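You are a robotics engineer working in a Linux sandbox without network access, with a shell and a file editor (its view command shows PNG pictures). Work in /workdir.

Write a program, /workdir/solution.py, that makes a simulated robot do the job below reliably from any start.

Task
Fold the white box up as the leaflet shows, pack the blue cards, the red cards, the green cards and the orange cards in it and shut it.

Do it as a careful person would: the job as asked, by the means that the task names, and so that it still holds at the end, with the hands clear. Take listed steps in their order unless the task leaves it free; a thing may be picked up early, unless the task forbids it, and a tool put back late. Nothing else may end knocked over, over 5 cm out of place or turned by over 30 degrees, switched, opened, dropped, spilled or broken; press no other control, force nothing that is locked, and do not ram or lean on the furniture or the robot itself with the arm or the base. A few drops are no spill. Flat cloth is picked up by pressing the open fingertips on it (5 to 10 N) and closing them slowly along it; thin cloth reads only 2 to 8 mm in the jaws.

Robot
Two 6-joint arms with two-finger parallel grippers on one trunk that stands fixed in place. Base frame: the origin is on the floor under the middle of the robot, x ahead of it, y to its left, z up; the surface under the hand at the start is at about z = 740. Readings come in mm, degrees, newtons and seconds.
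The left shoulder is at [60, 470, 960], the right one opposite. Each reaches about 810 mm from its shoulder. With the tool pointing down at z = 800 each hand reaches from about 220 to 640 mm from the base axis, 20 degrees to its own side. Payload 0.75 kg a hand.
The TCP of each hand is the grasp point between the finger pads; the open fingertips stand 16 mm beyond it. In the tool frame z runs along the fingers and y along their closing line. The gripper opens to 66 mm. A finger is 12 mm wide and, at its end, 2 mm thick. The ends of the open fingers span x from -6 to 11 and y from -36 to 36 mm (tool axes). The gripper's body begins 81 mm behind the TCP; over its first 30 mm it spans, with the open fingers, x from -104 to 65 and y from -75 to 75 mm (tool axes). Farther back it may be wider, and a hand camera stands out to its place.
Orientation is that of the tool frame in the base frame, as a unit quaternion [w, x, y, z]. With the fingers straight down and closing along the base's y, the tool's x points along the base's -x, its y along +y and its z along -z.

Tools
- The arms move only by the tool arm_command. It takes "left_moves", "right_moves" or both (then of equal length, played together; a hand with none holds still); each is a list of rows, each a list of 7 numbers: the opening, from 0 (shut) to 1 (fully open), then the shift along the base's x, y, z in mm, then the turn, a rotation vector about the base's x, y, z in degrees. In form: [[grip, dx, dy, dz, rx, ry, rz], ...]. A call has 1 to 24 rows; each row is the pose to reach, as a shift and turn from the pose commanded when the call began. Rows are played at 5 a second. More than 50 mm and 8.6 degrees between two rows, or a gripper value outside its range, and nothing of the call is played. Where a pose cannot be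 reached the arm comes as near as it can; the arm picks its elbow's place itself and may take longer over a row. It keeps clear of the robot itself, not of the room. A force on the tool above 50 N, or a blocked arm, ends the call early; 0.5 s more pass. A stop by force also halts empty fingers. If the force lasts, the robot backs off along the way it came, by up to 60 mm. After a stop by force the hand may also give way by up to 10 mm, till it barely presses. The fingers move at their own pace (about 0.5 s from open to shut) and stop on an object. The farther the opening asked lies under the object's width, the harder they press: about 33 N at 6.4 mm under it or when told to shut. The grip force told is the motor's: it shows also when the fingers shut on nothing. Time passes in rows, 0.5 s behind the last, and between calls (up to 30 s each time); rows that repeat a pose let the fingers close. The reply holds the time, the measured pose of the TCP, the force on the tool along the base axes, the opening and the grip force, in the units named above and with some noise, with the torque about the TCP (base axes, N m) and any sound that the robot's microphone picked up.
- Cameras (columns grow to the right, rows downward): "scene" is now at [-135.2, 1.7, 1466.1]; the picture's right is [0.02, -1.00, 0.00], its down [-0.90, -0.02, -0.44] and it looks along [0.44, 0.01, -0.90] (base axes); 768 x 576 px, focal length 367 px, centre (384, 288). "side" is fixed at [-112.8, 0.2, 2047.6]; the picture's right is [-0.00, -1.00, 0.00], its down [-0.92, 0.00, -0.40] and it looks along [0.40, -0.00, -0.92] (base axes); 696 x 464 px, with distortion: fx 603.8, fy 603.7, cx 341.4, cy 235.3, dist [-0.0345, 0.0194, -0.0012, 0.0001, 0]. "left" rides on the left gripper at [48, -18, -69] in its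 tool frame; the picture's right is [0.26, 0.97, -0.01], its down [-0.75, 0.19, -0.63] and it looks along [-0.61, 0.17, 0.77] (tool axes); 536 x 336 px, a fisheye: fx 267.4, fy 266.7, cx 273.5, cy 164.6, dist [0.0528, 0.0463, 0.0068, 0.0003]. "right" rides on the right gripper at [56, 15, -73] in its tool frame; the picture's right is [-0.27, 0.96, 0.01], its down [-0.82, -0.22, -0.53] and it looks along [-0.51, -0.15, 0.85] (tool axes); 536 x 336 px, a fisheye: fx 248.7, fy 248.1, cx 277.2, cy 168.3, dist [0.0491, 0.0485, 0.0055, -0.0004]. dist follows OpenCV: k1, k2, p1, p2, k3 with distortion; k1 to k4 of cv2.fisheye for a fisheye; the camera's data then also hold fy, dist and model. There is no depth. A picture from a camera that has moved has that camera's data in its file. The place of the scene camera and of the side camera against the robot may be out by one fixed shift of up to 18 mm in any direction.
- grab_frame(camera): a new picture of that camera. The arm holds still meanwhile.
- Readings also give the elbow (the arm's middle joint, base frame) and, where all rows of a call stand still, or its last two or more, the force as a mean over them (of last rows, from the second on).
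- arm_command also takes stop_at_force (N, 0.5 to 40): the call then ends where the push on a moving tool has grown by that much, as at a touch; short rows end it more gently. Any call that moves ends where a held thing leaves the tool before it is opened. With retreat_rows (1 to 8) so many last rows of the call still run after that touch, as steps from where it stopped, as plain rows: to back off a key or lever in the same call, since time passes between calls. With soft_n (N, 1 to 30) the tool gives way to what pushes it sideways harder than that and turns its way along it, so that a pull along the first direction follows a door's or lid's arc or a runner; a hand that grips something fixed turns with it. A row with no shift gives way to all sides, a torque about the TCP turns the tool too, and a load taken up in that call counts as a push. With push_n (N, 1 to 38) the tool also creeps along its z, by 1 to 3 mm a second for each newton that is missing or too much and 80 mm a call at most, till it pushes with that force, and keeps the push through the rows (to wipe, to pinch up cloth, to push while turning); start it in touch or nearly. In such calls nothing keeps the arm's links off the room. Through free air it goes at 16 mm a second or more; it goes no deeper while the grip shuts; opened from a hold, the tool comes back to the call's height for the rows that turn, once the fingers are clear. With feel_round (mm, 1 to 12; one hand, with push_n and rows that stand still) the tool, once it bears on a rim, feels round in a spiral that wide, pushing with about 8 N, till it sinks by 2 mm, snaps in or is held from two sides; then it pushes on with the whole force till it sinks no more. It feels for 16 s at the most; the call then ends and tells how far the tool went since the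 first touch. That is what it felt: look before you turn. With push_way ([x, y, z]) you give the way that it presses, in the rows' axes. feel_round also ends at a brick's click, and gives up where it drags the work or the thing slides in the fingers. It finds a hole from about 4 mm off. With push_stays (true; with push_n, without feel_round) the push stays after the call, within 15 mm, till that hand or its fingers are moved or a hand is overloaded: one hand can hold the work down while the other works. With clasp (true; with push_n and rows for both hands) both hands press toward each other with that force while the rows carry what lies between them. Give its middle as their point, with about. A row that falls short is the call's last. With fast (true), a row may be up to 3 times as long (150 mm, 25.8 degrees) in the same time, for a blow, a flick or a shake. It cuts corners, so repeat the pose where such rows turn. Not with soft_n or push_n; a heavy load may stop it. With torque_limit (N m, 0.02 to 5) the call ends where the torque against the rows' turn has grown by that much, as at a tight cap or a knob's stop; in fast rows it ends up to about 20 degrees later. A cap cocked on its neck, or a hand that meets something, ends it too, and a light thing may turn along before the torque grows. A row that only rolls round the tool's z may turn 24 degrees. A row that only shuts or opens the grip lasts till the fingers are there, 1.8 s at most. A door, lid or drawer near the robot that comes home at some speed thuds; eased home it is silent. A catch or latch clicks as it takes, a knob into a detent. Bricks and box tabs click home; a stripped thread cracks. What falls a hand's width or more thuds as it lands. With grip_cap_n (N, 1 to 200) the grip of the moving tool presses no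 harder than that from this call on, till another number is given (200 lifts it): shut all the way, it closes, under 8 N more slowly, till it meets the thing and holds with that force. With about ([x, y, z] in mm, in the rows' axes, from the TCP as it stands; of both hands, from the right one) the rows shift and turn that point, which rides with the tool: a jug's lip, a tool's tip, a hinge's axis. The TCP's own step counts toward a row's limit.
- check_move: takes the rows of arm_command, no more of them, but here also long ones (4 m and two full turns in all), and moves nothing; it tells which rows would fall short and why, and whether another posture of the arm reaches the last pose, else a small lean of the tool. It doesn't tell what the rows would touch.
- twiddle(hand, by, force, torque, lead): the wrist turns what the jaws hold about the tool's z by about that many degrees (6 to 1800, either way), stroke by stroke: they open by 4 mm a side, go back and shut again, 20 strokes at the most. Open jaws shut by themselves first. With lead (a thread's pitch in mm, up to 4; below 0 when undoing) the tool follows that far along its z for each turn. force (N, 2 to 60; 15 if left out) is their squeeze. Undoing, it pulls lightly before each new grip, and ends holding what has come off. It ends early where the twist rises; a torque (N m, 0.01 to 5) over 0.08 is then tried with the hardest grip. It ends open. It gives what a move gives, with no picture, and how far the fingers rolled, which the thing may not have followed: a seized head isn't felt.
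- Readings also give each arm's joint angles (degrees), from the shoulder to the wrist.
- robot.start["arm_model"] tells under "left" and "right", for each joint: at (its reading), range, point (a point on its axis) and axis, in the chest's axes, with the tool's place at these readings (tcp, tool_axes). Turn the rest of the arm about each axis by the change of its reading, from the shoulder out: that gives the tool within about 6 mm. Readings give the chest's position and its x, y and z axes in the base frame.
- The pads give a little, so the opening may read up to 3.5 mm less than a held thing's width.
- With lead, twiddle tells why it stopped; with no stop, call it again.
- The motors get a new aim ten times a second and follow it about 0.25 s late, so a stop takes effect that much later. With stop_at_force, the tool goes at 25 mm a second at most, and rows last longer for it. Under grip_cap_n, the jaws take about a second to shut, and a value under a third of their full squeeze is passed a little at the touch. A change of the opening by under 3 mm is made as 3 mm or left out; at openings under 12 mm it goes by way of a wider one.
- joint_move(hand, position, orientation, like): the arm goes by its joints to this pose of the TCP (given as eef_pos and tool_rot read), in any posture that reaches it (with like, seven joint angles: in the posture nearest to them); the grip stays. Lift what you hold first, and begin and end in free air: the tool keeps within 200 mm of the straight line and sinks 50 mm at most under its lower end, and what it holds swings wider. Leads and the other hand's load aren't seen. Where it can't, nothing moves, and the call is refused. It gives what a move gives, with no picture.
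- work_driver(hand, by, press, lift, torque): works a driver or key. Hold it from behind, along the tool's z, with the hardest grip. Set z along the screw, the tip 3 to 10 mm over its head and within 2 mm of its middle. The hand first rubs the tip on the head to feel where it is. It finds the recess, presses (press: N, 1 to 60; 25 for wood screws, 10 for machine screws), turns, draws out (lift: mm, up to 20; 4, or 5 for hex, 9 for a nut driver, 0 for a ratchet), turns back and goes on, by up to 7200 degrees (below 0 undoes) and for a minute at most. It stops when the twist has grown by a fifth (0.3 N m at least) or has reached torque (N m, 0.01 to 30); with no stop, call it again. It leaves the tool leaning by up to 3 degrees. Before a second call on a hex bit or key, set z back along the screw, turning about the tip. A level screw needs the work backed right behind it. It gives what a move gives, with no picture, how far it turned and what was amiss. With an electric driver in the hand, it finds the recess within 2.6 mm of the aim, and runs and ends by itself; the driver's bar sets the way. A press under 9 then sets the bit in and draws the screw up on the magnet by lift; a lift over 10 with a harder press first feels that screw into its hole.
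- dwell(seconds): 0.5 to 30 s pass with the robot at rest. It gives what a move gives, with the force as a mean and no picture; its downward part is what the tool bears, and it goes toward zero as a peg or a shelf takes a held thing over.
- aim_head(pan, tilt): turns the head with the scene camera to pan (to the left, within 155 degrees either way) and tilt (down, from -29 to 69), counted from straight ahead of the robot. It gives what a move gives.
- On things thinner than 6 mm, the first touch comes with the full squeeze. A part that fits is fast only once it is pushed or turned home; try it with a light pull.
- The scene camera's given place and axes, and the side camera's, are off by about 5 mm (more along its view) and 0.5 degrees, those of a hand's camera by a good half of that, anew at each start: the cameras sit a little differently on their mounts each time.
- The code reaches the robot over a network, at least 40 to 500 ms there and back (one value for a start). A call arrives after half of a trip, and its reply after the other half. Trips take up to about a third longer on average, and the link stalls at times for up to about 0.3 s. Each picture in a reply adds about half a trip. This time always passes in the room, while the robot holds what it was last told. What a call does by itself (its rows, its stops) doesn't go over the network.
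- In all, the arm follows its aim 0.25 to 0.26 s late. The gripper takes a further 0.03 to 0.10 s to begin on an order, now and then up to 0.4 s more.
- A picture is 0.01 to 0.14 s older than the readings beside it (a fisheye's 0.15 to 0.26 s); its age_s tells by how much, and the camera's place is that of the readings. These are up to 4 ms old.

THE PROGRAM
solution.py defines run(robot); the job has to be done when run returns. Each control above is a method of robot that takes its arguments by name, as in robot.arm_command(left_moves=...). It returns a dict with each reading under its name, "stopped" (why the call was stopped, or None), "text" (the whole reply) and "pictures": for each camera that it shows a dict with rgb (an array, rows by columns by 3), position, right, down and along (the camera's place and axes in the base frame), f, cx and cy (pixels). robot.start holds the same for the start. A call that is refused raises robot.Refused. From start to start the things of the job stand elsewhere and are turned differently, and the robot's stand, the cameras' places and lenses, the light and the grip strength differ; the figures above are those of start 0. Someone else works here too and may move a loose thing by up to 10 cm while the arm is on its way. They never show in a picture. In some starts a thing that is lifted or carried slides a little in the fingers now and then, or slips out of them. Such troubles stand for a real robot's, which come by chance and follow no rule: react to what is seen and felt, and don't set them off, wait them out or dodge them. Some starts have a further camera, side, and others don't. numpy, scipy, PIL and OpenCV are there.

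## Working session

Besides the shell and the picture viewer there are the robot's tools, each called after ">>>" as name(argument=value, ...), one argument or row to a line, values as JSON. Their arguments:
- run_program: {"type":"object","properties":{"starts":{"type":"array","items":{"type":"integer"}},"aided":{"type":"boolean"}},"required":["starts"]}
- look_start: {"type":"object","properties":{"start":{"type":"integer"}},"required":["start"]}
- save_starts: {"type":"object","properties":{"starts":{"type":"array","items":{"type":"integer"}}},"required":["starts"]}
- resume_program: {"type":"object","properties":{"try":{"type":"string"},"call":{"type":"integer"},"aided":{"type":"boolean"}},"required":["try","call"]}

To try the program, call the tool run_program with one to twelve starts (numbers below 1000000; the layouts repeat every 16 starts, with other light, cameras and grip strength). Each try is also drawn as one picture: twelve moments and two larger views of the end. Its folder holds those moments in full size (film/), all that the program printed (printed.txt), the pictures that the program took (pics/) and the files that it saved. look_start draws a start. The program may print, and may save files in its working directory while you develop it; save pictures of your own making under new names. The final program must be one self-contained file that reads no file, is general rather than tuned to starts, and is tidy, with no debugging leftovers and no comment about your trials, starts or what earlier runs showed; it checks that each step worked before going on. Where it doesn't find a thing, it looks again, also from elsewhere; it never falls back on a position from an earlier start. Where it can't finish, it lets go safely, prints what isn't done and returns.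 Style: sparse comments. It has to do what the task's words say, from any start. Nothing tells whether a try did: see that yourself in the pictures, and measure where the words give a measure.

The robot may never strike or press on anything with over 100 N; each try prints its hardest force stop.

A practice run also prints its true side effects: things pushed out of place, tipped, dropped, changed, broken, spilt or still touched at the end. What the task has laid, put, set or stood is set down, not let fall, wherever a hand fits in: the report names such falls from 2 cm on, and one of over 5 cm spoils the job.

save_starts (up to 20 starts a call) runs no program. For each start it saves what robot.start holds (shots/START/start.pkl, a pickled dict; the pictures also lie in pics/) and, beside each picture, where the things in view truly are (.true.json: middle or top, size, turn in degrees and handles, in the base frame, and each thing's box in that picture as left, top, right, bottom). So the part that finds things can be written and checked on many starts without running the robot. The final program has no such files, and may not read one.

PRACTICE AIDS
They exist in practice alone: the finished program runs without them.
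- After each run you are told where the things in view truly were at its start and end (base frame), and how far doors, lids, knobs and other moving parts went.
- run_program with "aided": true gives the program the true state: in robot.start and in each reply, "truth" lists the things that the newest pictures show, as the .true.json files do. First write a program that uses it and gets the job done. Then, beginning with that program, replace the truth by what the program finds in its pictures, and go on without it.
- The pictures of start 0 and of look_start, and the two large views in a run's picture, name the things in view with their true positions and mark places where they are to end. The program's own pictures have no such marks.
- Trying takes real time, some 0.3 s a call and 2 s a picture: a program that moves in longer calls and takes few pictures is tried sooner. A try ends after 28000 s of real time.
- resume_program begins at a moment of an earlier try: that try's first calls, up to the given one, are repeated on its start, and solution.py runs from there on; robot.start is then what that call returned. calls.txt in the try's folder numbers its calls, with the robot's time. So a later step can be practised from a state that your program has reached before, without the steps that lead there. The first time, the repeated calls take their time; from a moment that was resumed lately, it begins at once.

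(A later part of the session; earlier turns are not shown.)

>>> run_program(
  starts=[54,12,20,14,1,5,11,15],
  aided=true,
)

```text
start 54: the program ran to its end; ended at 277 s after 127 calls; force stops 0; side effects: none; picture: runs/082_start54/film.png
truly, at the start (base frame, mm): white box middle [486.0, -121.0, 745.0], turned 8.0 degrees; blue cards middle [617.0, -347.0, 754.0], turned 105.0 degrees; white box inside top [485.0, -119.0, 747.0], turned 8.0 degrees; red cards middle [426.0, -471.0, 754.0], turned 65.0 degrees; green cards middle [419.0, 417.0, 754.0], turned -64.0 degrees; orange cards middle [379.0, 284.0, 754.0], turned 67.0 degrees; white box left lid wing middle [338.0, 72.0, 745.0], turned to 0.0 degrees (shut 90.0, open 0.0); white box left front ear middle [370.0, -245.0, 745.0], turned to -0.0 degrees (shut 90.0, open 0.0); white box lid flap middle [445.0, 181.0, 745.0], turned to 0.0 degrees (shut 90.0, open 0.0); white box left side middle [356.0, -138.0, 745.0], turned to 0.0 degrees (shut 90.0, open 0.0); white box lid middle [458.0, 85.0, 745.0], turned to 0.0 degrees (shut 90.0, open 0.0); white box left back ear middle [342.0, -33.0, 745.0], turned to 0.0 degrees (shut 90.0, open 0.0); white box front wall middle [500.0, -226.0, 745.0], turned to -0.0 degrees (shut 90.0, open 0.0); white box wall top middle [504.0, -254.0, 745.0], turned to -0.0 degrees (shut 90.0, open 0.0); white box back wall middle [471.0, -15.0, 745.0], turned to -0.0 degrees (shut 90.0, open 0.0); white box inner wall middle [507.0, -281.0, 745.0], turned to -0.0 degrees (shut 90.0, open 0.0)
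truly, at the end (base frame, mm): white box middle [417.0, -80.0, 745.0], turned -1.0 degrees; blue cards middle [573.0, -379.0, 754.0], turned 178.0 degrees; white box inside top [417.0, -79.0, 747.0], turned -1.0 degrees; red cards middle [426.0, -471.0, 754.0], turned 65.0 degrees; green cards middle [419.0, 417.0, 754.0], turned -64.0 degrees; orange cards middle [534.0, 348.0, 754.0], turned -2.0 degrees; white box lid flap middle [421.0, 223.0, 745.0], turned to -0.0 degrees (shut 90.0, open 0.0); white box inner wall middle [414.0, -242.0, 746.0], turned to -0.0 degrees (shut 90.0, open 0.0); white box wall top middle [415.0, -215.0, 746.0], turned to -0.0 degrees (shut 90.0, open 0.0); white box front wall middle [415.0, -187.0, 746.0], turned to 0.5 degrees (shut 90.0, open 0.0); white box lid middle [420.0, 127.0, 745.0], turned to -0.0 degrees (shut 90.0, open 0.0); white box right front ear middle [546.0, -190.0, 745.0], turned to 0.0 degrees (shut 90.0, open 0.0); white box left front ear middle [284.0, -186.0, 749.0], turned to 0.0 degrees (shut 90.0, open 0.0); white box right lid wing middle [541.0, 128.0, 745.0], turned to 0.0 degrees (shut 90.0, open 0.0); white box left lid wing middle [299.0, 132.0, 745.0], turned to 0.0 degrees (shut 90.0, open 0.0); white box back wall middle [418.0, 26.0, 745.0], turned to 0.0 degrees (shut 90.0, open 0.0)
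truly, parts that move: white box left lid wing turns from 90 (shut) to 0 (open) degrees: 0 at the start, 0 to 0 on the way, 0 at the end; white box left front ear turns from 90 (shut) to 0 (open) degrees: -0 at the start, -0 to -0 on the way, 0 at the end; white box lid flap turns from 90 (shut) to 0 (open) degrees: 0 at the start, 0 to 0 on the way, -0 at the end; white box left side turns from 90 (shut) to 0 (open) degrees: 0 at the start, -0.1 to 13.1 on the way, 8.6 at the end; white box lid turns from 90 (shut) to 0 (open) degrees: 0 at the start, 0 to 1.5 on the way, -0 at the end; white box left back ear turns from 90 (shut) to 0 (open) degrees: 0 at the start, 0 to 1.3 on the way, 1.2 at the end; white box front wall turns from 90 (shut) to 0 (open) degrees: -0 at the start, -0 to 1.4 on the way, 0.5 at the end; white box wall top turns from 90 (shut) to 0 (open) degrees: -0 at the start, -0 to -0 on the way, -0 at the end
EXC

start 12: the program ran to its end; ended at 975 s after 424 calls; force stops 0; side effects: none; picture: runs/082_start12/film.png
truly, at the start (base frame, mm): white box middle [401.0, -1.0, 742.0], turned 7.0 degrees; blue cards middle [533.0, 395.0, 749.0], turned 81.0 degrees; white box inside top [401.0, 0.0, 743.0], turned 7.0 degrees; red cards middle [432.0, -282.0, 749.0], turned 125.0 degrees; green cards middle [311.0, 410.0, 749.0], turned -127.0 degrees; orange cards middle [641.0, -221.0, 749.0], turned -64.0 degrees; white box lid flap middle [362.0, 300.0, 742.0], turned to 0.0 degrees (shut 90.0, open 0.0); white box right lid wing middle [494.0, 223.0, 742.0], turned to 0.0 degrees (shut 90.0, open 0.0); white box lid middle [374.0, 204.0, 742.0], turned to 0.0 degrees (shut 90.0, open 0.0); white box back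 wall middle [387.0, 104.0, 742.0], turned to -0.0 degrees (shut 90.0, open 0.0); white box right back ear middle [517.0, 120.0, 742.0], turned to 0.0 degrees (shut 90.0, open 0.0); white box left lid wing middle [254.0, 192.0, 742.0], turned to 0.0 degrees (shut 90.0, open 0.0); white box left side middle [271.0, -18.0, 742.0], turned to 0.0 degrees (shut 90.0, open 0.0); white box left front ear middle [285.0, -125.0, 742.0], turned to -0.0 degrees (shut 90.0, open 0.0); white box front wall middle [415.0, -107.0, 742.0], turned to -0.0 degrees (shut 90.0, open 0.0); white box wall top middle [418.0, -135.0, 742.0], turned to -0.0 degrees (shut 90.0, open 0.0)
truly, at the end (base frame, mm): white box middle [413.0, -123.0, 742.0], turned 0.0 degrees; blue cards middle [533.0, 395.0, 749.0], turned 81.0 degrees; white box inside top [413.0, -121.0, 743.0], turned 0.0 degrees; red cards middle [432.0, -370.0, 749.0], turned 1.0 degrees; green cards middle [311.0, 410.0, 749.0], turned -127.0 degrees; orange cards middle [581.0, -318.0, 749.0], turned 1.0 degrees; white box lid flap middle [413.0, 171.0, 759.0], turned to 60.6 degrees (shut 90.0, open 0.0); white box wall top middle [414.0, -201.0, 791.0], turned to 86.2 degrees (shut 90.0, open 0.0); white box front wall middle [414.0, -205.0, 766.0], turned to 89.4 degrees (shut 90.0, open 0.0); white box inner wall middle [414.0, -198.0, 767.0], turned to 93.0 degrees (shut 90.0, open 0.0); white box right front ear middle [491.0, -201.0, 767.0], turned to 89.6 degrees (shut 90.0, open 0.0); white box left front ear middle [336.0, -201.0, 766.0], turned to 89.6 degrees (shut 90.0, open 0.0); white box lid middle [413.0, 84.0, 742.0], turned to 0.0 degrees (shut 90.0, open 0.0); white box right lid wing middle [515.0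, 88.0, 760.0], turned to 91.0 degrees (shut 90.0, open 0.0); white box left lid wing middle [311.0, 87.0, 760.0], turned to 90.7 degrees (shut 90.0, open 0.0); white box right side middle [520.0, -123.0, 766.0], turned to 89.0 degrees (shut 90.0, open 0.0)
truly, parts that move: white box lid flap turns from 90 (shut) to 0 (open) degrees: 0 at the start, 0 to 119.9 on the way, 60.6 at the end; white box right lid wing turns from 90 (shut) to 0 (open) degrees: 0 at the start, 0 to 172 on the way, 91 at the end; white box lid turns from 90 (shut) to 0 (open) degrees: 0 at the start, -0.8 to 2.4 on the way, 0 at the end; white box back wall turns from 90 (shut) to 0 (open) degrees: -0 at the start, -0.7 to 10.3 on the way, -0.1 at the end; white box right back ear turns from 90 (shut) to 0 (open) degrees: 0 at the start, -10.6 to 172 on the way, 91.5 at the end; white box left lid wing turns from 90 (shut) to 0 (open) degrees: 0 at the start, 0 to 172 on the way, 90.7 at the end; white box left side turns from 90 (shut) to 0 (open) degrees: 0 at the start, 0 to 135.5 on the way, 90.1 at the end; white box left front ear turns from 90 (shut) to 0 (open) degrees: -0 at the start, -1.6 to 172 on the way, 89.6 at the end

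start 20: the program ran to its end; ended at 833 s after 386 calls; force stops 0; side effects: none; picture: runs/082_start20/film.png
truly, at the start (base frame, mm): white box middle [426.0, 64.0, 740.0], turned 176.0 degrees; blue cards middle [304.0, -374.0, 748.0], turned 161.0 degrees; white box inside top [426.0, 63.0, 742.0], turned 176.0 degrees; red cards middle [570.0, 404.0, 748.0], turned -108.0 degrees; green cards middle [307.0, 354.0, 748.0], turned -109.0 degrees; orange cards middle [437.0, -316.0, 748.0], turned -20.0 degrees; white box right back ear middle [288.0, -32.0, 740.0], turned to 0.0 degrees (shut 90.0, open 0.0); white box right lid wing middle [291.0, -137.0, 740.0], turned to 0.0 degrees (shut 90.0, open 0.0); white box back wall middle [419.0, -42.0, 740.0], turned to -0.0 degrees (shut 90.0, open 0.0); white box lid middle [412.0, -143.0, 740.0], turned to 0.0 degrees (shut 90.0, open 0.0); white box right side middle [295.0, 73.0, 740.0], turned to 0.0 degrees (shut 90.0, open 0.0); white box lid flap middle [405.0, -239.0, 740.0], turned to 0.0 degrees (shut 90.0, open 0.0); white box left lid wing middle [532.0, -154.0, 740.0], turned to 0.0 degrees (shut 90.0, open 0.0); white box left back ear middle [550.0, -50.0, 740.0], turned to 0.0 degrees (shut 90.0, open 0.0); white box right front ear middle [303.0, 181.0, 740.0], turned to -0.0 degrees (shut 90.0, open 0.0); white box front wall middle [434.0, 170.0, 740.0], turned to -0.0 degrees (shut 90.0, open 0.0)
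truly, at the end (base frame, mm): white box middle [408.0, 124.0, 740.0], turned 179.0 degrees; blue cards middle [304.0, -374.0, 748.0], turned 161.0 degrees; white box inside top [408.0, 123.0, 742.0], turned 179.0 degrees; red cards middle [570.0, 404.0, 748.0], turned -108.0 degrees; green cards middle [306.0, 373.0, 748.0], turned -1.0 degrees; orange cards middle [440.0, -348.0, 748.0], turned 0.0 degrees; white box lid flap middle [401.0, -169.0, 758.0], turned to 62.3 degrees (shut 90.0, open 0.0); white box wall top middle [409.0, 203.0, 790.0], turned to 85.7 degrees (shut 90.0, open 0.0); white box front wall middle [410.0, 206.0, 765.0], turned to 89.4 degrees (shut 90.0, open 0.0); white box inner wall middle [409.0, 199.0, 766.0], turned to 93.4 degrees (shut 90.0, open 0.0); white box right front ear middle [332.0, 205.0, 765.0], turned to 89.6 degrees (shut 90.0, open 0.0); white box left front ear middle [487.0, 201.0, 765.0], turned to 89.6 degrees (shut 90.0, open 0.0); white box lid middle [403.0, -83.0, 740.0], turned to 0.0 degrees (shut 90.0, open 0.0); white box left lid wing middle [505.0, -88.0, 759.0], turned to 90.8 degrees (shut 90.0, open 0.0); white box right lid wing middle [301.0, -84.0, 759.0], turned to 89.5 degrees (shut 90.0, open 0.0); white box right side middle [301.0, 127.0, 765.0], turned to 90.3 degrees (shut 90.0, open 0.0)
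truly, parts that move: white box right back ear turns from 90 (shut) to 0 (open) degrees: 0 at the start, -13.7 to 172 on the way, 80.1 at the end; white box right lid wing turns from 90 (shut) to 0 (open) degrees: 0 at the start, 0 to 172 on the way, 89.5 at the end; white box back wall turns from 90 (shut) to 0 (open) degrees: -0 at the start, -8.3 to 10.3 on the way, -0.1 at the end; white box lid turns from 90 (shut) to 0 (open) degrees: 0 at the start, -2.9 to 2.5 on the way, 0 at the end; white box right side turns from 90 (shut) to 0 (open) degrees: 0 at the start, 0 to 136 on the way, 90.3 at the end; white box lid flap turns from 90 (shut) to 0 (open) degrees: 0 at the start, 0 to 124.8 on the way, 62.3 at the end; white box left lid wing turns from 90 (shut) to 0 (open) degrees: 0 at the start, 0 to 172 on the way, 90.8 at the end; white box left back ear turns from 90 (shut) to 0 (open) degrees: 0 at the start, -8.5 to 172 on the way, 90.8 at the end

start 14: the program ran to its end; ended at 960 s after 440 calls; force stops 0; side effects: none; picture: runs/082_start14/film.png
truly, at the start (base frame, mm): white box middle [425.0, -101.0, 748.0], turned -5.0 degrees; blue cards middle [399.0, 328.0, 757.0], turned 85.0 degrees; white box inside top [425.0, -100.0, 750.0], turned -5.0 degrees; red cards middle [622.0, 289.0, 757.0], turned -141.0 degrees; green cards middle [274.0, -397.0, 757.0], turned -91.0 degrees; orange cards middle [496.0, -389.0, 757.0], turned 33.0 degrees; white box left back ear middle [305.0, 16.0, 748.0], turned to 0.0 degrees (shut 90.0, open 0.0); white box left lid wing middle [325.0, 119.0, 748.0], turned to 0.0 degrees (shut 90.0, open 0.0); white box wall top middle [413.0, -235.0, 748.0], turned to -0.0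 degrees (shut 90.0, open 0.0); white box front wall middle [415.0, -207.0, 748.0], turned to -0.0 degrees (shut 90.0, open 0.0); white box inner wall middle [410.0, -262.0, 748.0], turned to -0.0 degrees (shut 90.0, open 0.0); white box left front ear middle [285.0, -196.0, 748.0], turned to -0.0 degrees (shut 90.0, open 0.0); white box left side middle [295.0, -89.0, 748.0], turned to 0.0 degrees (shut 90.0, open 0.0); white box back wall middle [435.0, 4.0, 748.0], turned to -0.0 degrees (shut 90.0, open 0.0); white box lid middle [445.0, 105.0, 748.0], turned to 0.0 degrees (shut 90.0, open 0.0); white box right front ear middle [546.0, -221.0, 748.0], turned to -0.0 degrees (shut 90.0, open 0.0)
truly, at the end (base frame, mm): white box middle [419.0, -120.0, 748.0], turned 0.0 degrees; blue cards middle [394.0, 355.0, 757.0], turned 0.0 degrees; white box inside top [419.0, -118.0, 750.0], turned 0.0 degrees; red cards middle [622.0, 289.0, 757.0], turned -141.0 degrees; green cards middle [274.0, -397.0, 757.0], turned -91.0 degrees; orange cards middle [496.0, -389.0, 757.0], turned 33.0 degrees; white box lid flap middle [416.0, 175.0, 765.0], turned to 56.7 degrees (shut 90.0, open 0.0); white box wall top middle [419.0, -198.0, 798.0], turned to 84.9 degrees (shut 90.0, open 0.0); white box front wall middle [419.0, -201.0, 773.0], turned to 89.4 degrees (shut 90.0, open 0.0); white box inner wall middle [419.0, -194.0, 774.0], turned to 94.2 degrees (shut 90.0, open 0.0); white box left front ear middle [342.0, -199.0, 773.0], turned to 89.6 degrees (shut 90.0, open 0.0); white box right front ear middle [497.0, -197.0, 773.0], turned to 89.8 degrees (shut 90.0, open 0.0); white box lid middle [417.0, 88.0, 748.0], turned to 0.0 degrees (shut 90.0, open 0.0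); white box right lid wing middle [519.0, 92.0, 767.0], turned to 89.0 degrees (shut 90.0, open 0.0); white box left lid wing middle [314.0, 90.0, 767.0], turned to 87.8 degrees (shut 90.0, open 0.0); white box left side middle [312.0, -121.0, 773.0], turned to 90.2 degrees (shut 90.0, open 0.0)
truly, parts that move: white box left back ear turns from 90 (shut) to 0 (open) degrees: 0 at the start, -12.6 to 172 on the way, 84.7 at the end; white box left lid wing turns from 90 (shut) to 0 (open) degrees: 0 at the start, 0 to 170.1 on the way, 87.8 at the end; white box wall top turns from 90 (shut) to 0 (open) degrees: -0 at the start, -0 to 157.5 on the way, 84.9 at the end; white box front wall turns from 90 (shut) to 0 (open) degrees: -0 at the start, -0 to 91.5 on the way, 89.4 at the end; white box inner wall turns from 90 (shut) to 0 (open) degrees: -0 at the start, -0.6 to 110.9 on the way, 94.2 at the end; white box left front ear turns from 90 (shut) to 0 (open) degrees: -0 at the start, -3.3 to 172 on the way, 89.6 at the end; white box left side turns from 90 (shut) to 0 (open) degrees: 0 at the start, 0 to 136.1 on the way, 90.2 at the end; white box back wall turns from 90 (shut) to 0 (open) degrees: -0 at the start, -8.7 to 10.1 on the way, -0.1 at the end

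start 1: the program ran to its end; ended at 706 s after 329 calls; force stops 0; side effects: none; picture: runs/082_start1/film.png
truly, at the start (base frame, mm): white box middle [463.0, -113.0, 746.0], turned 6.0 degrees; blue cards middle [418.0, 276.0, 753.0], turned -55.0 degrees; white box inside top [463.0, -112.0, 748.0], turned 6.0 degrees; red cards middle [442.0, -388.0, 753.0], turned 84.0 degrees; green cards middle [610.0, 339.0, 753.0], turned -167.0 degrees; orange cards middle [533.0, -365.0, 753.0], turned -89.0 degrees; white box left lid wing middle [320.0, 83.0, 746.0], turned to 0.0 degrees (shut 90.0, open 0.0); white box lid middle [441.0, 93.0, 746.0], turned to 0.0 degrees (shut 90.0, open 0.0); white box lid flap middle [431.0, 189.0, 746.0], turned to 0.0 degrees (shut 90.0, open 0.0); white box left back ear middle [322.0, -22.0, 746.0], turned to 0.0 degrees (shut 90.0, open 0.0); white box back wall middle [452.0, -8.0, 746.0], turned to -0.0 degrees (shut 90.0, open 0.0); white box left front ear middle [344.0, -234.0, 746.0], turned to -0.0 degrees (shut 90.0, open 0.0); white box right lid wing middle [561.0, 109.0, 746.0], turned to 0.0 degrees (shut 90.0, open 0.0); white box left side middle [333.0, -127.0, 746.0], turned to 0.0 degrees (shut 90.0, open 0.0); white box wall top middle [477.0, -247.0, 746.0], turned to -0.0 degrees (shut 90.0, open 0.0); white box front wall middle [474.0, -219.0, 746.0], turned to -0.0 degrees (shut 90.0, open 0.0)
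truly, at the end (base frame, mm): white box middle [419.0, -124.0, 746.0], turned 0.0 degrees; blue cards middle [415.0, 356.0, 753.0], turned 2.0 degrees; white box inside top [419.0, -123.0, 748.0], turned 0.0 degrees; red cards middle [442.0, -388.0, 753.0], turned 84.0 degrees; green cards middle [610.0, 339.0, 753.0], turned -167.0 degrees; orange cards middle [545.0, -367.0, 753.0], turned -180.0 degrees; white box lid flap middle [422.0, 180.0, 746.0], turned to 0.1 degrees (shut 90.0, open 0.0); white box wall top middle [419.0, -203.0, 795.0], turned to 85.1 degrees (shut 90.0, open 0.0); white box front wall middle [419.0, -206.0, 771.0], turned to 89.4 degrees (shut 90.0, open 0.0); white box inner wall middle [419.0, -199.0, 772.0], turned to 94.0 degrees (shut 90.0, open 0.0); white box right front ear middle [497.0, -203.0, 771.0], turned to 89.6 degrees (shut 90.0, open 0.0); white box left front ear middle [342.0, -202.0, 770.0], turned to 89.6 degrees (shut 90.0, open 0.0); white box lid middle [421.0, 83.0, 746.0], turned to 0.0 degrees (shut 90.0, open 0.0); white box right lid wing middle [542.0, 85.0, 747.0], turned to 1.3 degrees (shut 90.0, open 0.0); white box left lid wing middle [300.0, 87.0, 746.0], turned to 0.1 degrees (shut 90.0, open 0.0); white box left side middle [313.0, -123.0, 771.0], turned to 90.2 degrees (shut 90.0, open 0.0)
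truly, parts that move: white box left lid wing turns from 90 (shut) to 0 (open) degrees: 0 at the start, -0.1 to 14.4 on the way, 0.1 at the end; white box lid turns from 90 (shut) to 0 (open) degrees: 0 at the start, 0 to 1.9 on the way, 0 at the end; white box lid flap turns from 90 (shut) to 0 (open) degrees: 0 at the start, 0 to 0.1 on the way, 0.1 at the end; white box left back ear turns from 90 (shut) to 0 (open) degrees: 0 at the start, -11.5 to 172 on the way, 83.5 at the end; white box back wall turns from 90 (shut) to 0 (open) degrees: -0 at the start, -0.1 to 8.3 on the way, -0 at the end; white box left front ear turns from 90 (shut) to 0 (open) degrees: -0 at the start, -1.6 to 172 on the way, 89.6 at the end; white box right lid wing turns from 90 (shut) to 0 (open) degrees: 0 at the start, 0 to 1.4 on the way, 1.3 at the end; white box left side turns from 90 (shut) to 0 (open) degrees: 0 at the start, 0 to 135.1 on the way, 90.2 at the end
EXC

start 5: the program ran to its end; ended at 851 s after 414 calls; force stops 0; side effects: none; picture: runs/082_start5/film.png
truly, at the start (base frame, mm): white box middle [432.0, -111.0, 732.0], turned 2.0 degrees; blue cards middle [328.0, 316.0, 739.0], turned -85.0 degrees; white box inside top [432.0, -109.0, 733.0], turned 2.0 degrees; red cards middle [560.0, -346.0, 739.0], turned -24.0 degrees; green cards middle [459.0, 366.0, 739.0], turned 69.0 degrees; orange cards middle [374.0, -366.0, 739.0], turned 114.0 degrees; white box left lid wing middle [303.0, 94.0, 732.0], turned to 0.0 degrees (shut 90.0, open 0.0); white box left side middle [301.0, -116.0, 732.0], turned to 0.0 degrees (shut 90.0, open 0.0); white box left back ear middle [297.0, -11.0, 732.0], turned to 0.0 degrees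 (shut 90.0, open 0.0); white box left front ear middle [305.0, -224.0, 732.0], turned to -0.0 degrees (shut 90.0, open 0.0); white box lid middle [424.0, 96.0, 732.0], turned to 0.0 degrees (shut 90.0, open 0.0); white box front wall middle [436.0, -217.0, 732.0], turned to -0.0 degrees (shut 90.0, open 0.0); white box wall top middle [437.0, -245.0, 732.0], turned to -0.0 degrees (shut 90.0, open 0.0); white box back wall middle [428.0, -5.0, 732.0], turned to -0.0 degrees (shut 90.0, open 0.0); white box lid flap middle [420.0, 192.0, 732.0], turned to 0.0 degrees (shut 90.0, open 0.0); white box inner wall middle [438.0, -272.0, 732.0], turned to -0.0 degrees (shut 90.0, open 0.0)
truly, at the end (base frame, mm): white box middle [417.0, -127.0, 732.0], turned 0.0 degrees; blue cards middle [321.0, 351.0, 739.0], turned 1.0 degrees; white box inside top [417.0, -126.0, 733.0], turned 0.0 degrees; red cards middle [574.0, -354.0, 739.0], turned 1.0 degrees; green cards middle [459.0, 366.0, 739.0], turned 69.0 degrees; orange cards middle [368.0, -363.0, 739.0], turned 0.0 degrees; white box lid flap middle [418.0, 166.0, 750.0], turned to 61.1 degrees (shut 90.0, open 0.0); white box wall top middle [417.0, -206.0, 781.0], turned to 85.5 degrees (shut 90.0, open 0.0); white box front wall middle [417.0, -209.0, 757.0], turned to 89.4 degrees (shut 90.0, open 0.0); white box inner wall middle [417.0, -202.0, 757.0], turned to 93.7 degrees (shut 90.0, open 0.0); white box right front ear middle [494.0, -206.0, 757.0], turned to 89.6 degrees (shut 90.0, open 0.0); white box left front ear middle [340.0, -205.0, 756.0], turned to 89.6 degrees (shut 90.0, open 0.0); white box lid middle [418.0, 80.0, 732.0], turned to 0.0 degrees (shut 90.0, open 0.0); white box right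 lid wing middle [520.0, 83.0, 751.0], turned to 90.5 degrees (shut 90.0, open 0.0); white box left lid wing middle [316.0, 84.0, 751.0], turned to 89.0 degrees (shut 90.0, open 0.0); white box left side middle [311.0, -127.0, 757.0], turned to 90.5 degrees (shut 90.0, open 0.0)
truly, parts that move: white box left lid wing turns from 90 (shut) to 0 (open) degrees: 0 at the start, 0 to 172 on the way, 89 at the end; white box left side turns from 90 (shut) to 0 (open) degrees: 0 at the start, 0 to 134.8 on the way, 90.5 at the end; white box left back ear turns from 90 (shut) to 0 (open) degrees: 0 at the start, -11.8 to 172 on the way, 80.3 at the end; white box left front ear turns from 90 (shut) to 0 (open) degrees: -0 at the start, -1 to 172 on the way, 89.6 at the end; white box lid turns from 90 (shut) to 0 (open) degrees: 0 at the start, -3.9 to 2.3 on the way, 0 at the end; white box front wall turns from 90 (shut) to 0 (open) degrees: -0 at the start, -0 to 91.5 on the way, 89.4 at the end; white box wall top turns from 90 (shut) to 0 (open) degrees: -0 at the start, -0 to 157.4 on the way, 85.5 at the end; white box back wall turns from 90 (shut) to 0 (open) degrees: -0 at the start, -1.4 to 10.2 on the way, -0.1 at the end

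start 11: the program ran to its end; ended at 787 s after 377 calls; force stops 0; side effects: none; picture: runs/082_start11/film.png
truly, at the start (base frame, mm): white box middle [444.0, -25.0, 751.0], turned -9.0 degrees; blue cards middle [711.0, 284.0, 759.0], turned -15.0 degrees; white box inside top [445.0, -23.0, 753.0], turned -9.0 degrees; red cards middle [461.0, -294.0, 759.0], turned -95.0 degrees; green cards middle [335.0, 339.0, 759.0], turned -119.0 degrees; orange cards middle [622.0, -263.0, 759.0], turned 171.0 degrees; white box left back ear middle [332.0, 101.0, 751.0], turned to 0.0 degrees (shut 90.0, open 0.0); white box left lid wing middle [359.0, 202.0, 751.0], turned to 0.0 degrees (shut 90.0, open 0.0); white box left side middle [315.0, -4.0, 751.0], turned to 0.0 degrees (shut 90.0, open 0.0); white box back wall middle [462.0, 80.0, 751.0], turned to -0.0 degrees (shut 90.0, open 0.0); white box lid middle [478.0, 179.0, 751.0], turned to 0.0 degrees (shut 90.0, open 0.0); white box left front ear middle [298.0, -110.0, 751.0], turned to -0.0 degrees (shut 90.0, open 0.0); white box wall top middle [422.0, -157.0, 751.0], turned to -0.0 degrees (shut 90.0, open 0.0); white box front wall middle [427.0, -130.0, 751.0], turned to -0.0 degrees (shut 90.0, open 0.0); white box inner wall middle [418.0, -184.0, 751.0], turned to -0.0 degrees (shut 90.0, open 0.0); white box lid flap middle [494.0, 275.0, 751.0], turned to 0.0 degrees (shut 90.0, open 0.0)
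truly, at the end (base frame, mm): white box middle [415.0, -120.0, 751.0], turned 0.0 degrees; blue cards middle [711.0, 284.0, 759.0], turned -15.0 degrees; white box inside top [415.0, -119.0, 753.0], turned 0.0 degrees; red cards middle [455.0, -371.0, 759.0], turned 180.0 degrees; green cards middle [335.0, 362.0, 759.0], turned 180.0 degrees; orange cards middle [622.0, -263.0, 759.0], turned 171.0 degrees; white box lid flap middle [414.0, 173.0, 769.0], turned to 59.7 degrees (shut 90.0, open 0.0); white box wall top middle [415.0, -199.0, 801.0], turned to 84.4 degrees (shut 90.0, open 0.0); white box front wall middle [415.0, -202.0, 776.0], turned to 89.4 degrees (shut 90.0, open 0.0); white box inner wall middle [415.0, -195.0, 777.0], turned to 94.7 degrees (shut 90.0, open 0.0); white box left front ear middle [338.0, -199.0, 776.0], turned to 89.6 degrees (shut 90.0, open 0.0); white box right front ear middle [493.0, -199.0, 776.0], turned to 89.7 degrees (shut 90.0, open 0.0); white box lid middle [415.0, 87.0, 751.0], turned to 0.0 degrees (shut 90.0, open 0.0); white box right lid wing middle [516.0, 90.0, 770.0], turned to 90.1 degrees (shut 90.0, open 0.0); white box left lid wing middle [312.0, 90.0, 770.0], turned to 87.4 degrees (shut 90.0, open 0.0); white box left side middle [309.0, -121.0, 776.0], turned to 90.0 degrees (shut 90.0, open 0.0)
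truly, parts that move: white box left back ear turns from 90 (shut) to 0 (open) degrees: 0 at the start, -9.9 to 172 on the way, 81.2 at the end; white box left lid wing turns from 90 (shut) to 0 (open) degrees: 0 at the start, 0 to 169.1 on the way, 87.4 at the end; white box left side turns from 90 (shut) to 0 (open) degrees: 0 at the start, -0.9 to 136.1 on the way, 90 at the end; white box back wall turns from 90 (shut) to 0 (open) degrees: -0 at the start, -1.2 to 3.5 on the way, -0 at the end; white box lid turns from 90 (shut) to 0 (open) degrees: 0 at the start, -1.2 to 3 on the way, 0 at the end; white box left front ear turns from 90 (shut) to 0 (open) degrees: -0 at the start, -2.5 to 172 on the way, 89.6 at the end; white box wall top turns from 90 (shut) to 0 (open) degrees: -0 at the start, -0 to 154.5 on the way, 84.4 at the end; white box front wall turns from 90 (shut) to 0 (open) degrees: -0 at the start, -0.1 to 91.5 on the way, 89.4 at the end

start 15: the program ran to its end; ended at 845 s after 395 calls; force stops 0; side effects: none; picture: runs/082_start15/film.png
truly, at the start (base frame, mm): white box middle [443.0, -23.0, 744.0], turned 11.0 degrees; blue cards middle [389.0, 352.0, 752.0], turned 121.0 degrees; white box inside top [442.0, -22.0, 746.0], turned 11.0 degrees; red cards middle [663.0, -284.0, 752.0], turned -17.0 degrees; green cards middle [408.0, -383.0, 752.0], turned -88.0 degrees; orange cards middle [526.0, 308.0, 752.0], turned 2.0 degrees; white box left front ear middle [334.0, -153.0, 744.0], turned to -0.0 degrees (shut 90.0, open 0.0); white box wall top middle [468.0, -155.0, 744.0], turned to -0.0 degrees (shut 90.0, open 0.0); white box inner wall middle [473.0, -182.0, 744.0], turned to -0.0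 degrees (shut 90.0, open 0.0); white box front wall middle [462.0, -128.0, 744.0], turned to -0.0 degrees (shut 90.0, open 0.0); white box left side middle [314.0, -48.0, 744.0], turned to 0.0 degrees (shut 90.0, open 0.0); white box left back ear middle [294.0, 56.0, 744.0], turned to 0.0 degrees (shut 90.0, open 0.0); white box left lid wing middle [285.0, 161.0, 744.0], turned to 0.0 degrees (shut 90.0, open 0.0); white box right front ear middle [591.0, -104.0, 744.0], turned to -0.0 degrees (shut 90.0, open 0.0); white box back wall middle [423.0, 81.0, 744.0], turned to -0.0 degrees (shut 90.0, open 0.0); white box lid middle [404.0, 180.0, 744.0], turned to 0.0 degrees (shut 90.0, open 0.0)
truly, at the end (base frame, mm): white box middle [413.0, -119.0, 745.0], turned 0.0 degrees; blue cards middle [383.0, 375.0, 752.0], turned 1.0 degrees; white box inside top [413.0, -118.0, 746.0], turned 0.0 degrees; red cards middle [663.0, -284.0, 752.0], turned -17.0 degrees; green cards middle [408.0, -383.0, 752.0], turned -88.0 degrees; orange cards middle [551.0, 357.0, 752.0], turned 2.0 degrees; white box lid flap middle [413.0, 174.0, 762.0], turned to 60.8 degrees (shut 90.0, open 0.0); white box wall top middle [414.0, -198.0, 794.0], turned to 87.0 degrees (shut 90.0, open 0.0); white box front wall middle [414.0, -201.0, 769.0], turned to 89.4 degrees (shut 90.0, open 0.0); white box inner wall middle [414.0, -194.0, 770.0], turned to 92.2 degrees (shut 90.0, open 0.0); white box left front ear middle [337.0, -198.0, 769.0], turned to 89.6 degrees (shut 90.0, open 0.0); white box right front ear middle [491.0, -198.0, 770.0], turned to 89.6 degrees (shut 90.0, open 0.0); white box lid middle [413.0, 88.0, 744.0], turned to 0.0 degrees (shut 90.0, open 0.0);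 white box right lid wing middle [515.0, 91.0, 763.0], turned to 90.6 degrees (shut 90.0, open 0.0); white box left lid wing middle [310.0, 91.0, 763.0], turned to 87.1 degrees (shut 90.0, open 0.0); white box left side middle [307.0, -120.0, 769.0], turned to 90.4 degrees (shut 90.0, open 0.0)
truly, parts that move: white box left front ear turns from 90 (shut) to 0 (open) degrees: -0 at the start, -1.4 to 172 on the way, 89.6 at the end; white box wall top turns from 90 (shut) to 0 (open) degrees: -0 at the start, -0 to 157.4 on the way, 87 at the end; white box inner wall turns from 90 (shut) to 0 (open) degrees: -0 at the start, -0 to 114.7 on the way, 92.2 at the end; white box front wall turns from 90 (shut) to 0 (open) degrees: -0 at the start, -0 to 91.5 on the way, 89.4 at the end; white box left side turns from 90 (shut) to 0 (open) degrees: 0 at the start, 0 to 134.9 on the way, 90.4 at the end; white box left back ear turns from 90 (shut) to 0 (open) degrees: 0 at the start, -16 to 172 on the way, 82.6 at the end; white box left lid wing turns from 90 (shut) to 0 (open) degrees: 0 at the start, 0 to 168.7 on the way, 87.1 at the end; white box right front ear turns from 90 (shut) to 0 (open) degrees: -0 at the start, -0.1 to 172 on the way, 89.6 at the end
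```

```bash
cd /workdir; R=082 W=130 ./lg 'overhang|levered|TROUBLE|AGAIN|Trace|CKPT flap|!!'
```

```text
## runs/082_start1 15:04
86 overhang (-121 -38 15) d(4 0 -4) F(-5 -9 -8) g62.9 | (420 -72 746 1 0) Lside=13
110 levered far side err 0.6 0.8 y-0.5 | (419 -76 746 1 0) back=-0 Rside=7
258   !! stopped in row 8 (right hand): the held thing left the tool; the commanded pose is now the []
265   !!  ['heard: click, click']
290 overhang (-108 209 15) d(6 -2 -4) F(-5 7 -8) g64.0 | (414 -129 746 -1 0) Lwing=14
299 AGAIN folding the near wing
305 overhang (-108 211 14) d(5 0 -5) F(-4 9 -8) g63.1 | (416 -127 746 -1 0) Lwing=14
314 AGAIN folding the near wing
320 overhang (-106 210 15) d(7 -1 -4) F(-2 9 -9) g63.1 | (419 -125 746 -1 0) Lwing=14
329 AGAIN folding the near wing
329 Traceback (most recent call last):  line 1938, in run main(job, RESUME and RESUME[0])  line 1978, in main job.insist(*s, tries
## runs/082_start11 15:04
90 overhang (-125 -35 13) d(0 3 -6) F(-9 -2 -7) g63.2 | Lside=11
114 levered far side err 0.1 0.2 y0.4 | (415 -74 751 0 0) back=0 Rside=7
285   !!  ['heard: click, click']
310 overhang (-110 210 13) d(3 -1 -5) F(-5 7 -9) g63.6 | Lwing=14
334 levered far wing err -1.0 0.5 y-0.7 inner-39 nbe+12| (417 -120 751 1 0) lid=-0 Rwing=7
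363 levered flap err -0.9 0.4 y0.1 inner-39 nbe+12| (415 -120 751 0 0) flap=8
377 == CKPT flap t=786 | 
## runs/082_start12 15:04
104 levered near side err -0.3 0.5 y-0.1 | (419 -72 742 -1 0) back=0 front=1 Lside=7 Rside=-0
133 levered far side err 0.2 0.4 y-0.1 | (420 -72 742 -1 0) back=0 Lside=71 Rside=7
298   !! stopped in row 8 (right hand): the held thing left the tool; the commanded pose is now the []
306   !!  ['heard: click, click']
352 levered near wing err 0.6 1.7 y0.3 inner-37 nfe+8 nbe+11| (415 -123 742 0 0) Lwing=8 Rwing=1
381 levered far wing err 0.6 1.7 y0.2 inner-37 nfe+8 nbe+11| (414 -123 742 0 0) lid=-0 Rwing=7
410 levered flap err -1.5 1.7 y-0.1 inner-37 nfe+8 nbe+11| (414 -123 742 0 0) flap=8
424 == CKPT flap t=975 | 
## runs/082_start14 15:04
78 levered near side err -0.8 0.7 y-0.5 | (417 -77 748 0 0) back=-0 front=1 Lside=7 Rside=-0
107 levered far side err 0.4 0.3 y-0.4 | (416 -80 748 0 0) back=-0 Lside=71 Rwing=2 Rside=8
284 AGAIN locking the inner wall
314   !! stopped in row 8 (right hand): the held thing left the tool; the commanded pose is now the []
321   !!  ['heard: click, click']
368 levered near wing err -0.5 0.4 y-0.9 inner-38 nbe+8| (416 -121 748 1 0) Lwing=7 Rwing=1
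397 levered far wing err -1.1 0.4 y0.1 inner-38 nbe+8| (419 -118 748 0 0) lid=-0 Rwing=7
426 levered flap err -1.4 0.2 y-0.3 inner-38 nbe+8| (417 -116 748 1 0) back=0 lid=-0 flap=8
440 == CKPT flap t=960 | 
## runs/082_start15 15:04
94 levered near side err -0.9 1.0 y-1.2 | (417 -73 745 0 0) back=-0 front=1 Lside=7 Rside=-0
123 levered far side err -0.2 0.8 y-1.1 | (416 -75 745 1 0) back=-0 Rside=7
276   !!  ['heard: click, click']
323 levered near wing err -2.3 1.8 y-1.6 inner-36 nbe+11| (418 -122 745 2 0) Lwing=7 Rwing=1
352 levered far wing err -2.7 2.0 y-0.7 inner-36 nbe+11| (416 -120 744 0 0) lid=-0 Rwing=7
381 levered flap err -1.6 1.1 y-1.3 inner-36 nbe+11| (414 -117 745 1 0) lid=-1 flap=9 top=87
395 == CKPT flap t=844 | 
## runs/082_start20 15:04
79 levered near side err -0.8 -0.1 y-0.1 | (415 77 740 -179 0) back=-0 front=1 Lside=-0 Rwing=2 Rside=7
108 levered far side err 0.4 -0.4 y0.6 | (415 78 740 -180 0) back=0 Lside=7
273   !! stopped in row 8 (left hand): the held thing left the tool; the commanded pose is now the  []
280   !!  ['heard: click, click']
314 levered near wing err -1.7 -0.9 y-0.0 inner-37 nbe+13| (409 127 740 179 0) Lwing=1 Rwing=7
343 levered far wing err -1.1 -0.9 y-0.0 inner-37 nbe+13| (408 127 740 179 0) Lwing=7 lid=-0
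372 levered flap err -1.2 -0.8 y-0.1 inner-37 nbe+13| (407 125 740 179 0) back=-0 lid=0 flap=8
386 == CKPT flap t=832 | 
## runs/082_start5 15:04
114 levered near side err -0.0 -0.5 y-0.6 | (420 -81 732 0 0) back=-0 front=1 Lside=7 Rside=-0
143 levered far side err 0.9 0.2 y-0.6 | (420 -83 732 1 0) back=0 Rside=7
296   !!  ['heard: click, click']
329 levered near wing err -1.3 0.2 y-0.3 inner-38 nbe+10| (412 -131 732 0 0) Lwing=8 Rwing=1
358 levered far wing err -1.1 0.7 y-0.2 inner-38 nbe+10| (409 -130 732 -1 0) lid=0 Rwing=8
400 levered flap err -0.6 0.1 y-0.7 inner-37 nbe+10| (417 -127 732 0 0) lid=-1 flap=9
414 == CKPT flap t=851 | 
## runs/082_start54 15:04
88 overhang (-123 -37 15) d(2 1 -3) F(-4 -10 -7) g63.6 | Lside=13
97 AGAIN folding the near side
103 overhang (-123 -36 13) d(2 2 -6) F(-6 -8 -7) g63.3 | Lside=10
112 AGAIN folding the near side
118 overhang (-123 -36 14) d(2 2 -5) F(-7 -4 -7) g63.1 | Lside=11
127 AGAIN folding the near side
127 Traceback (most recent call last):  line 1938, in run main(job, RESUME and RESUME[0])  line 1978, in main job.insist(*s, tries
```

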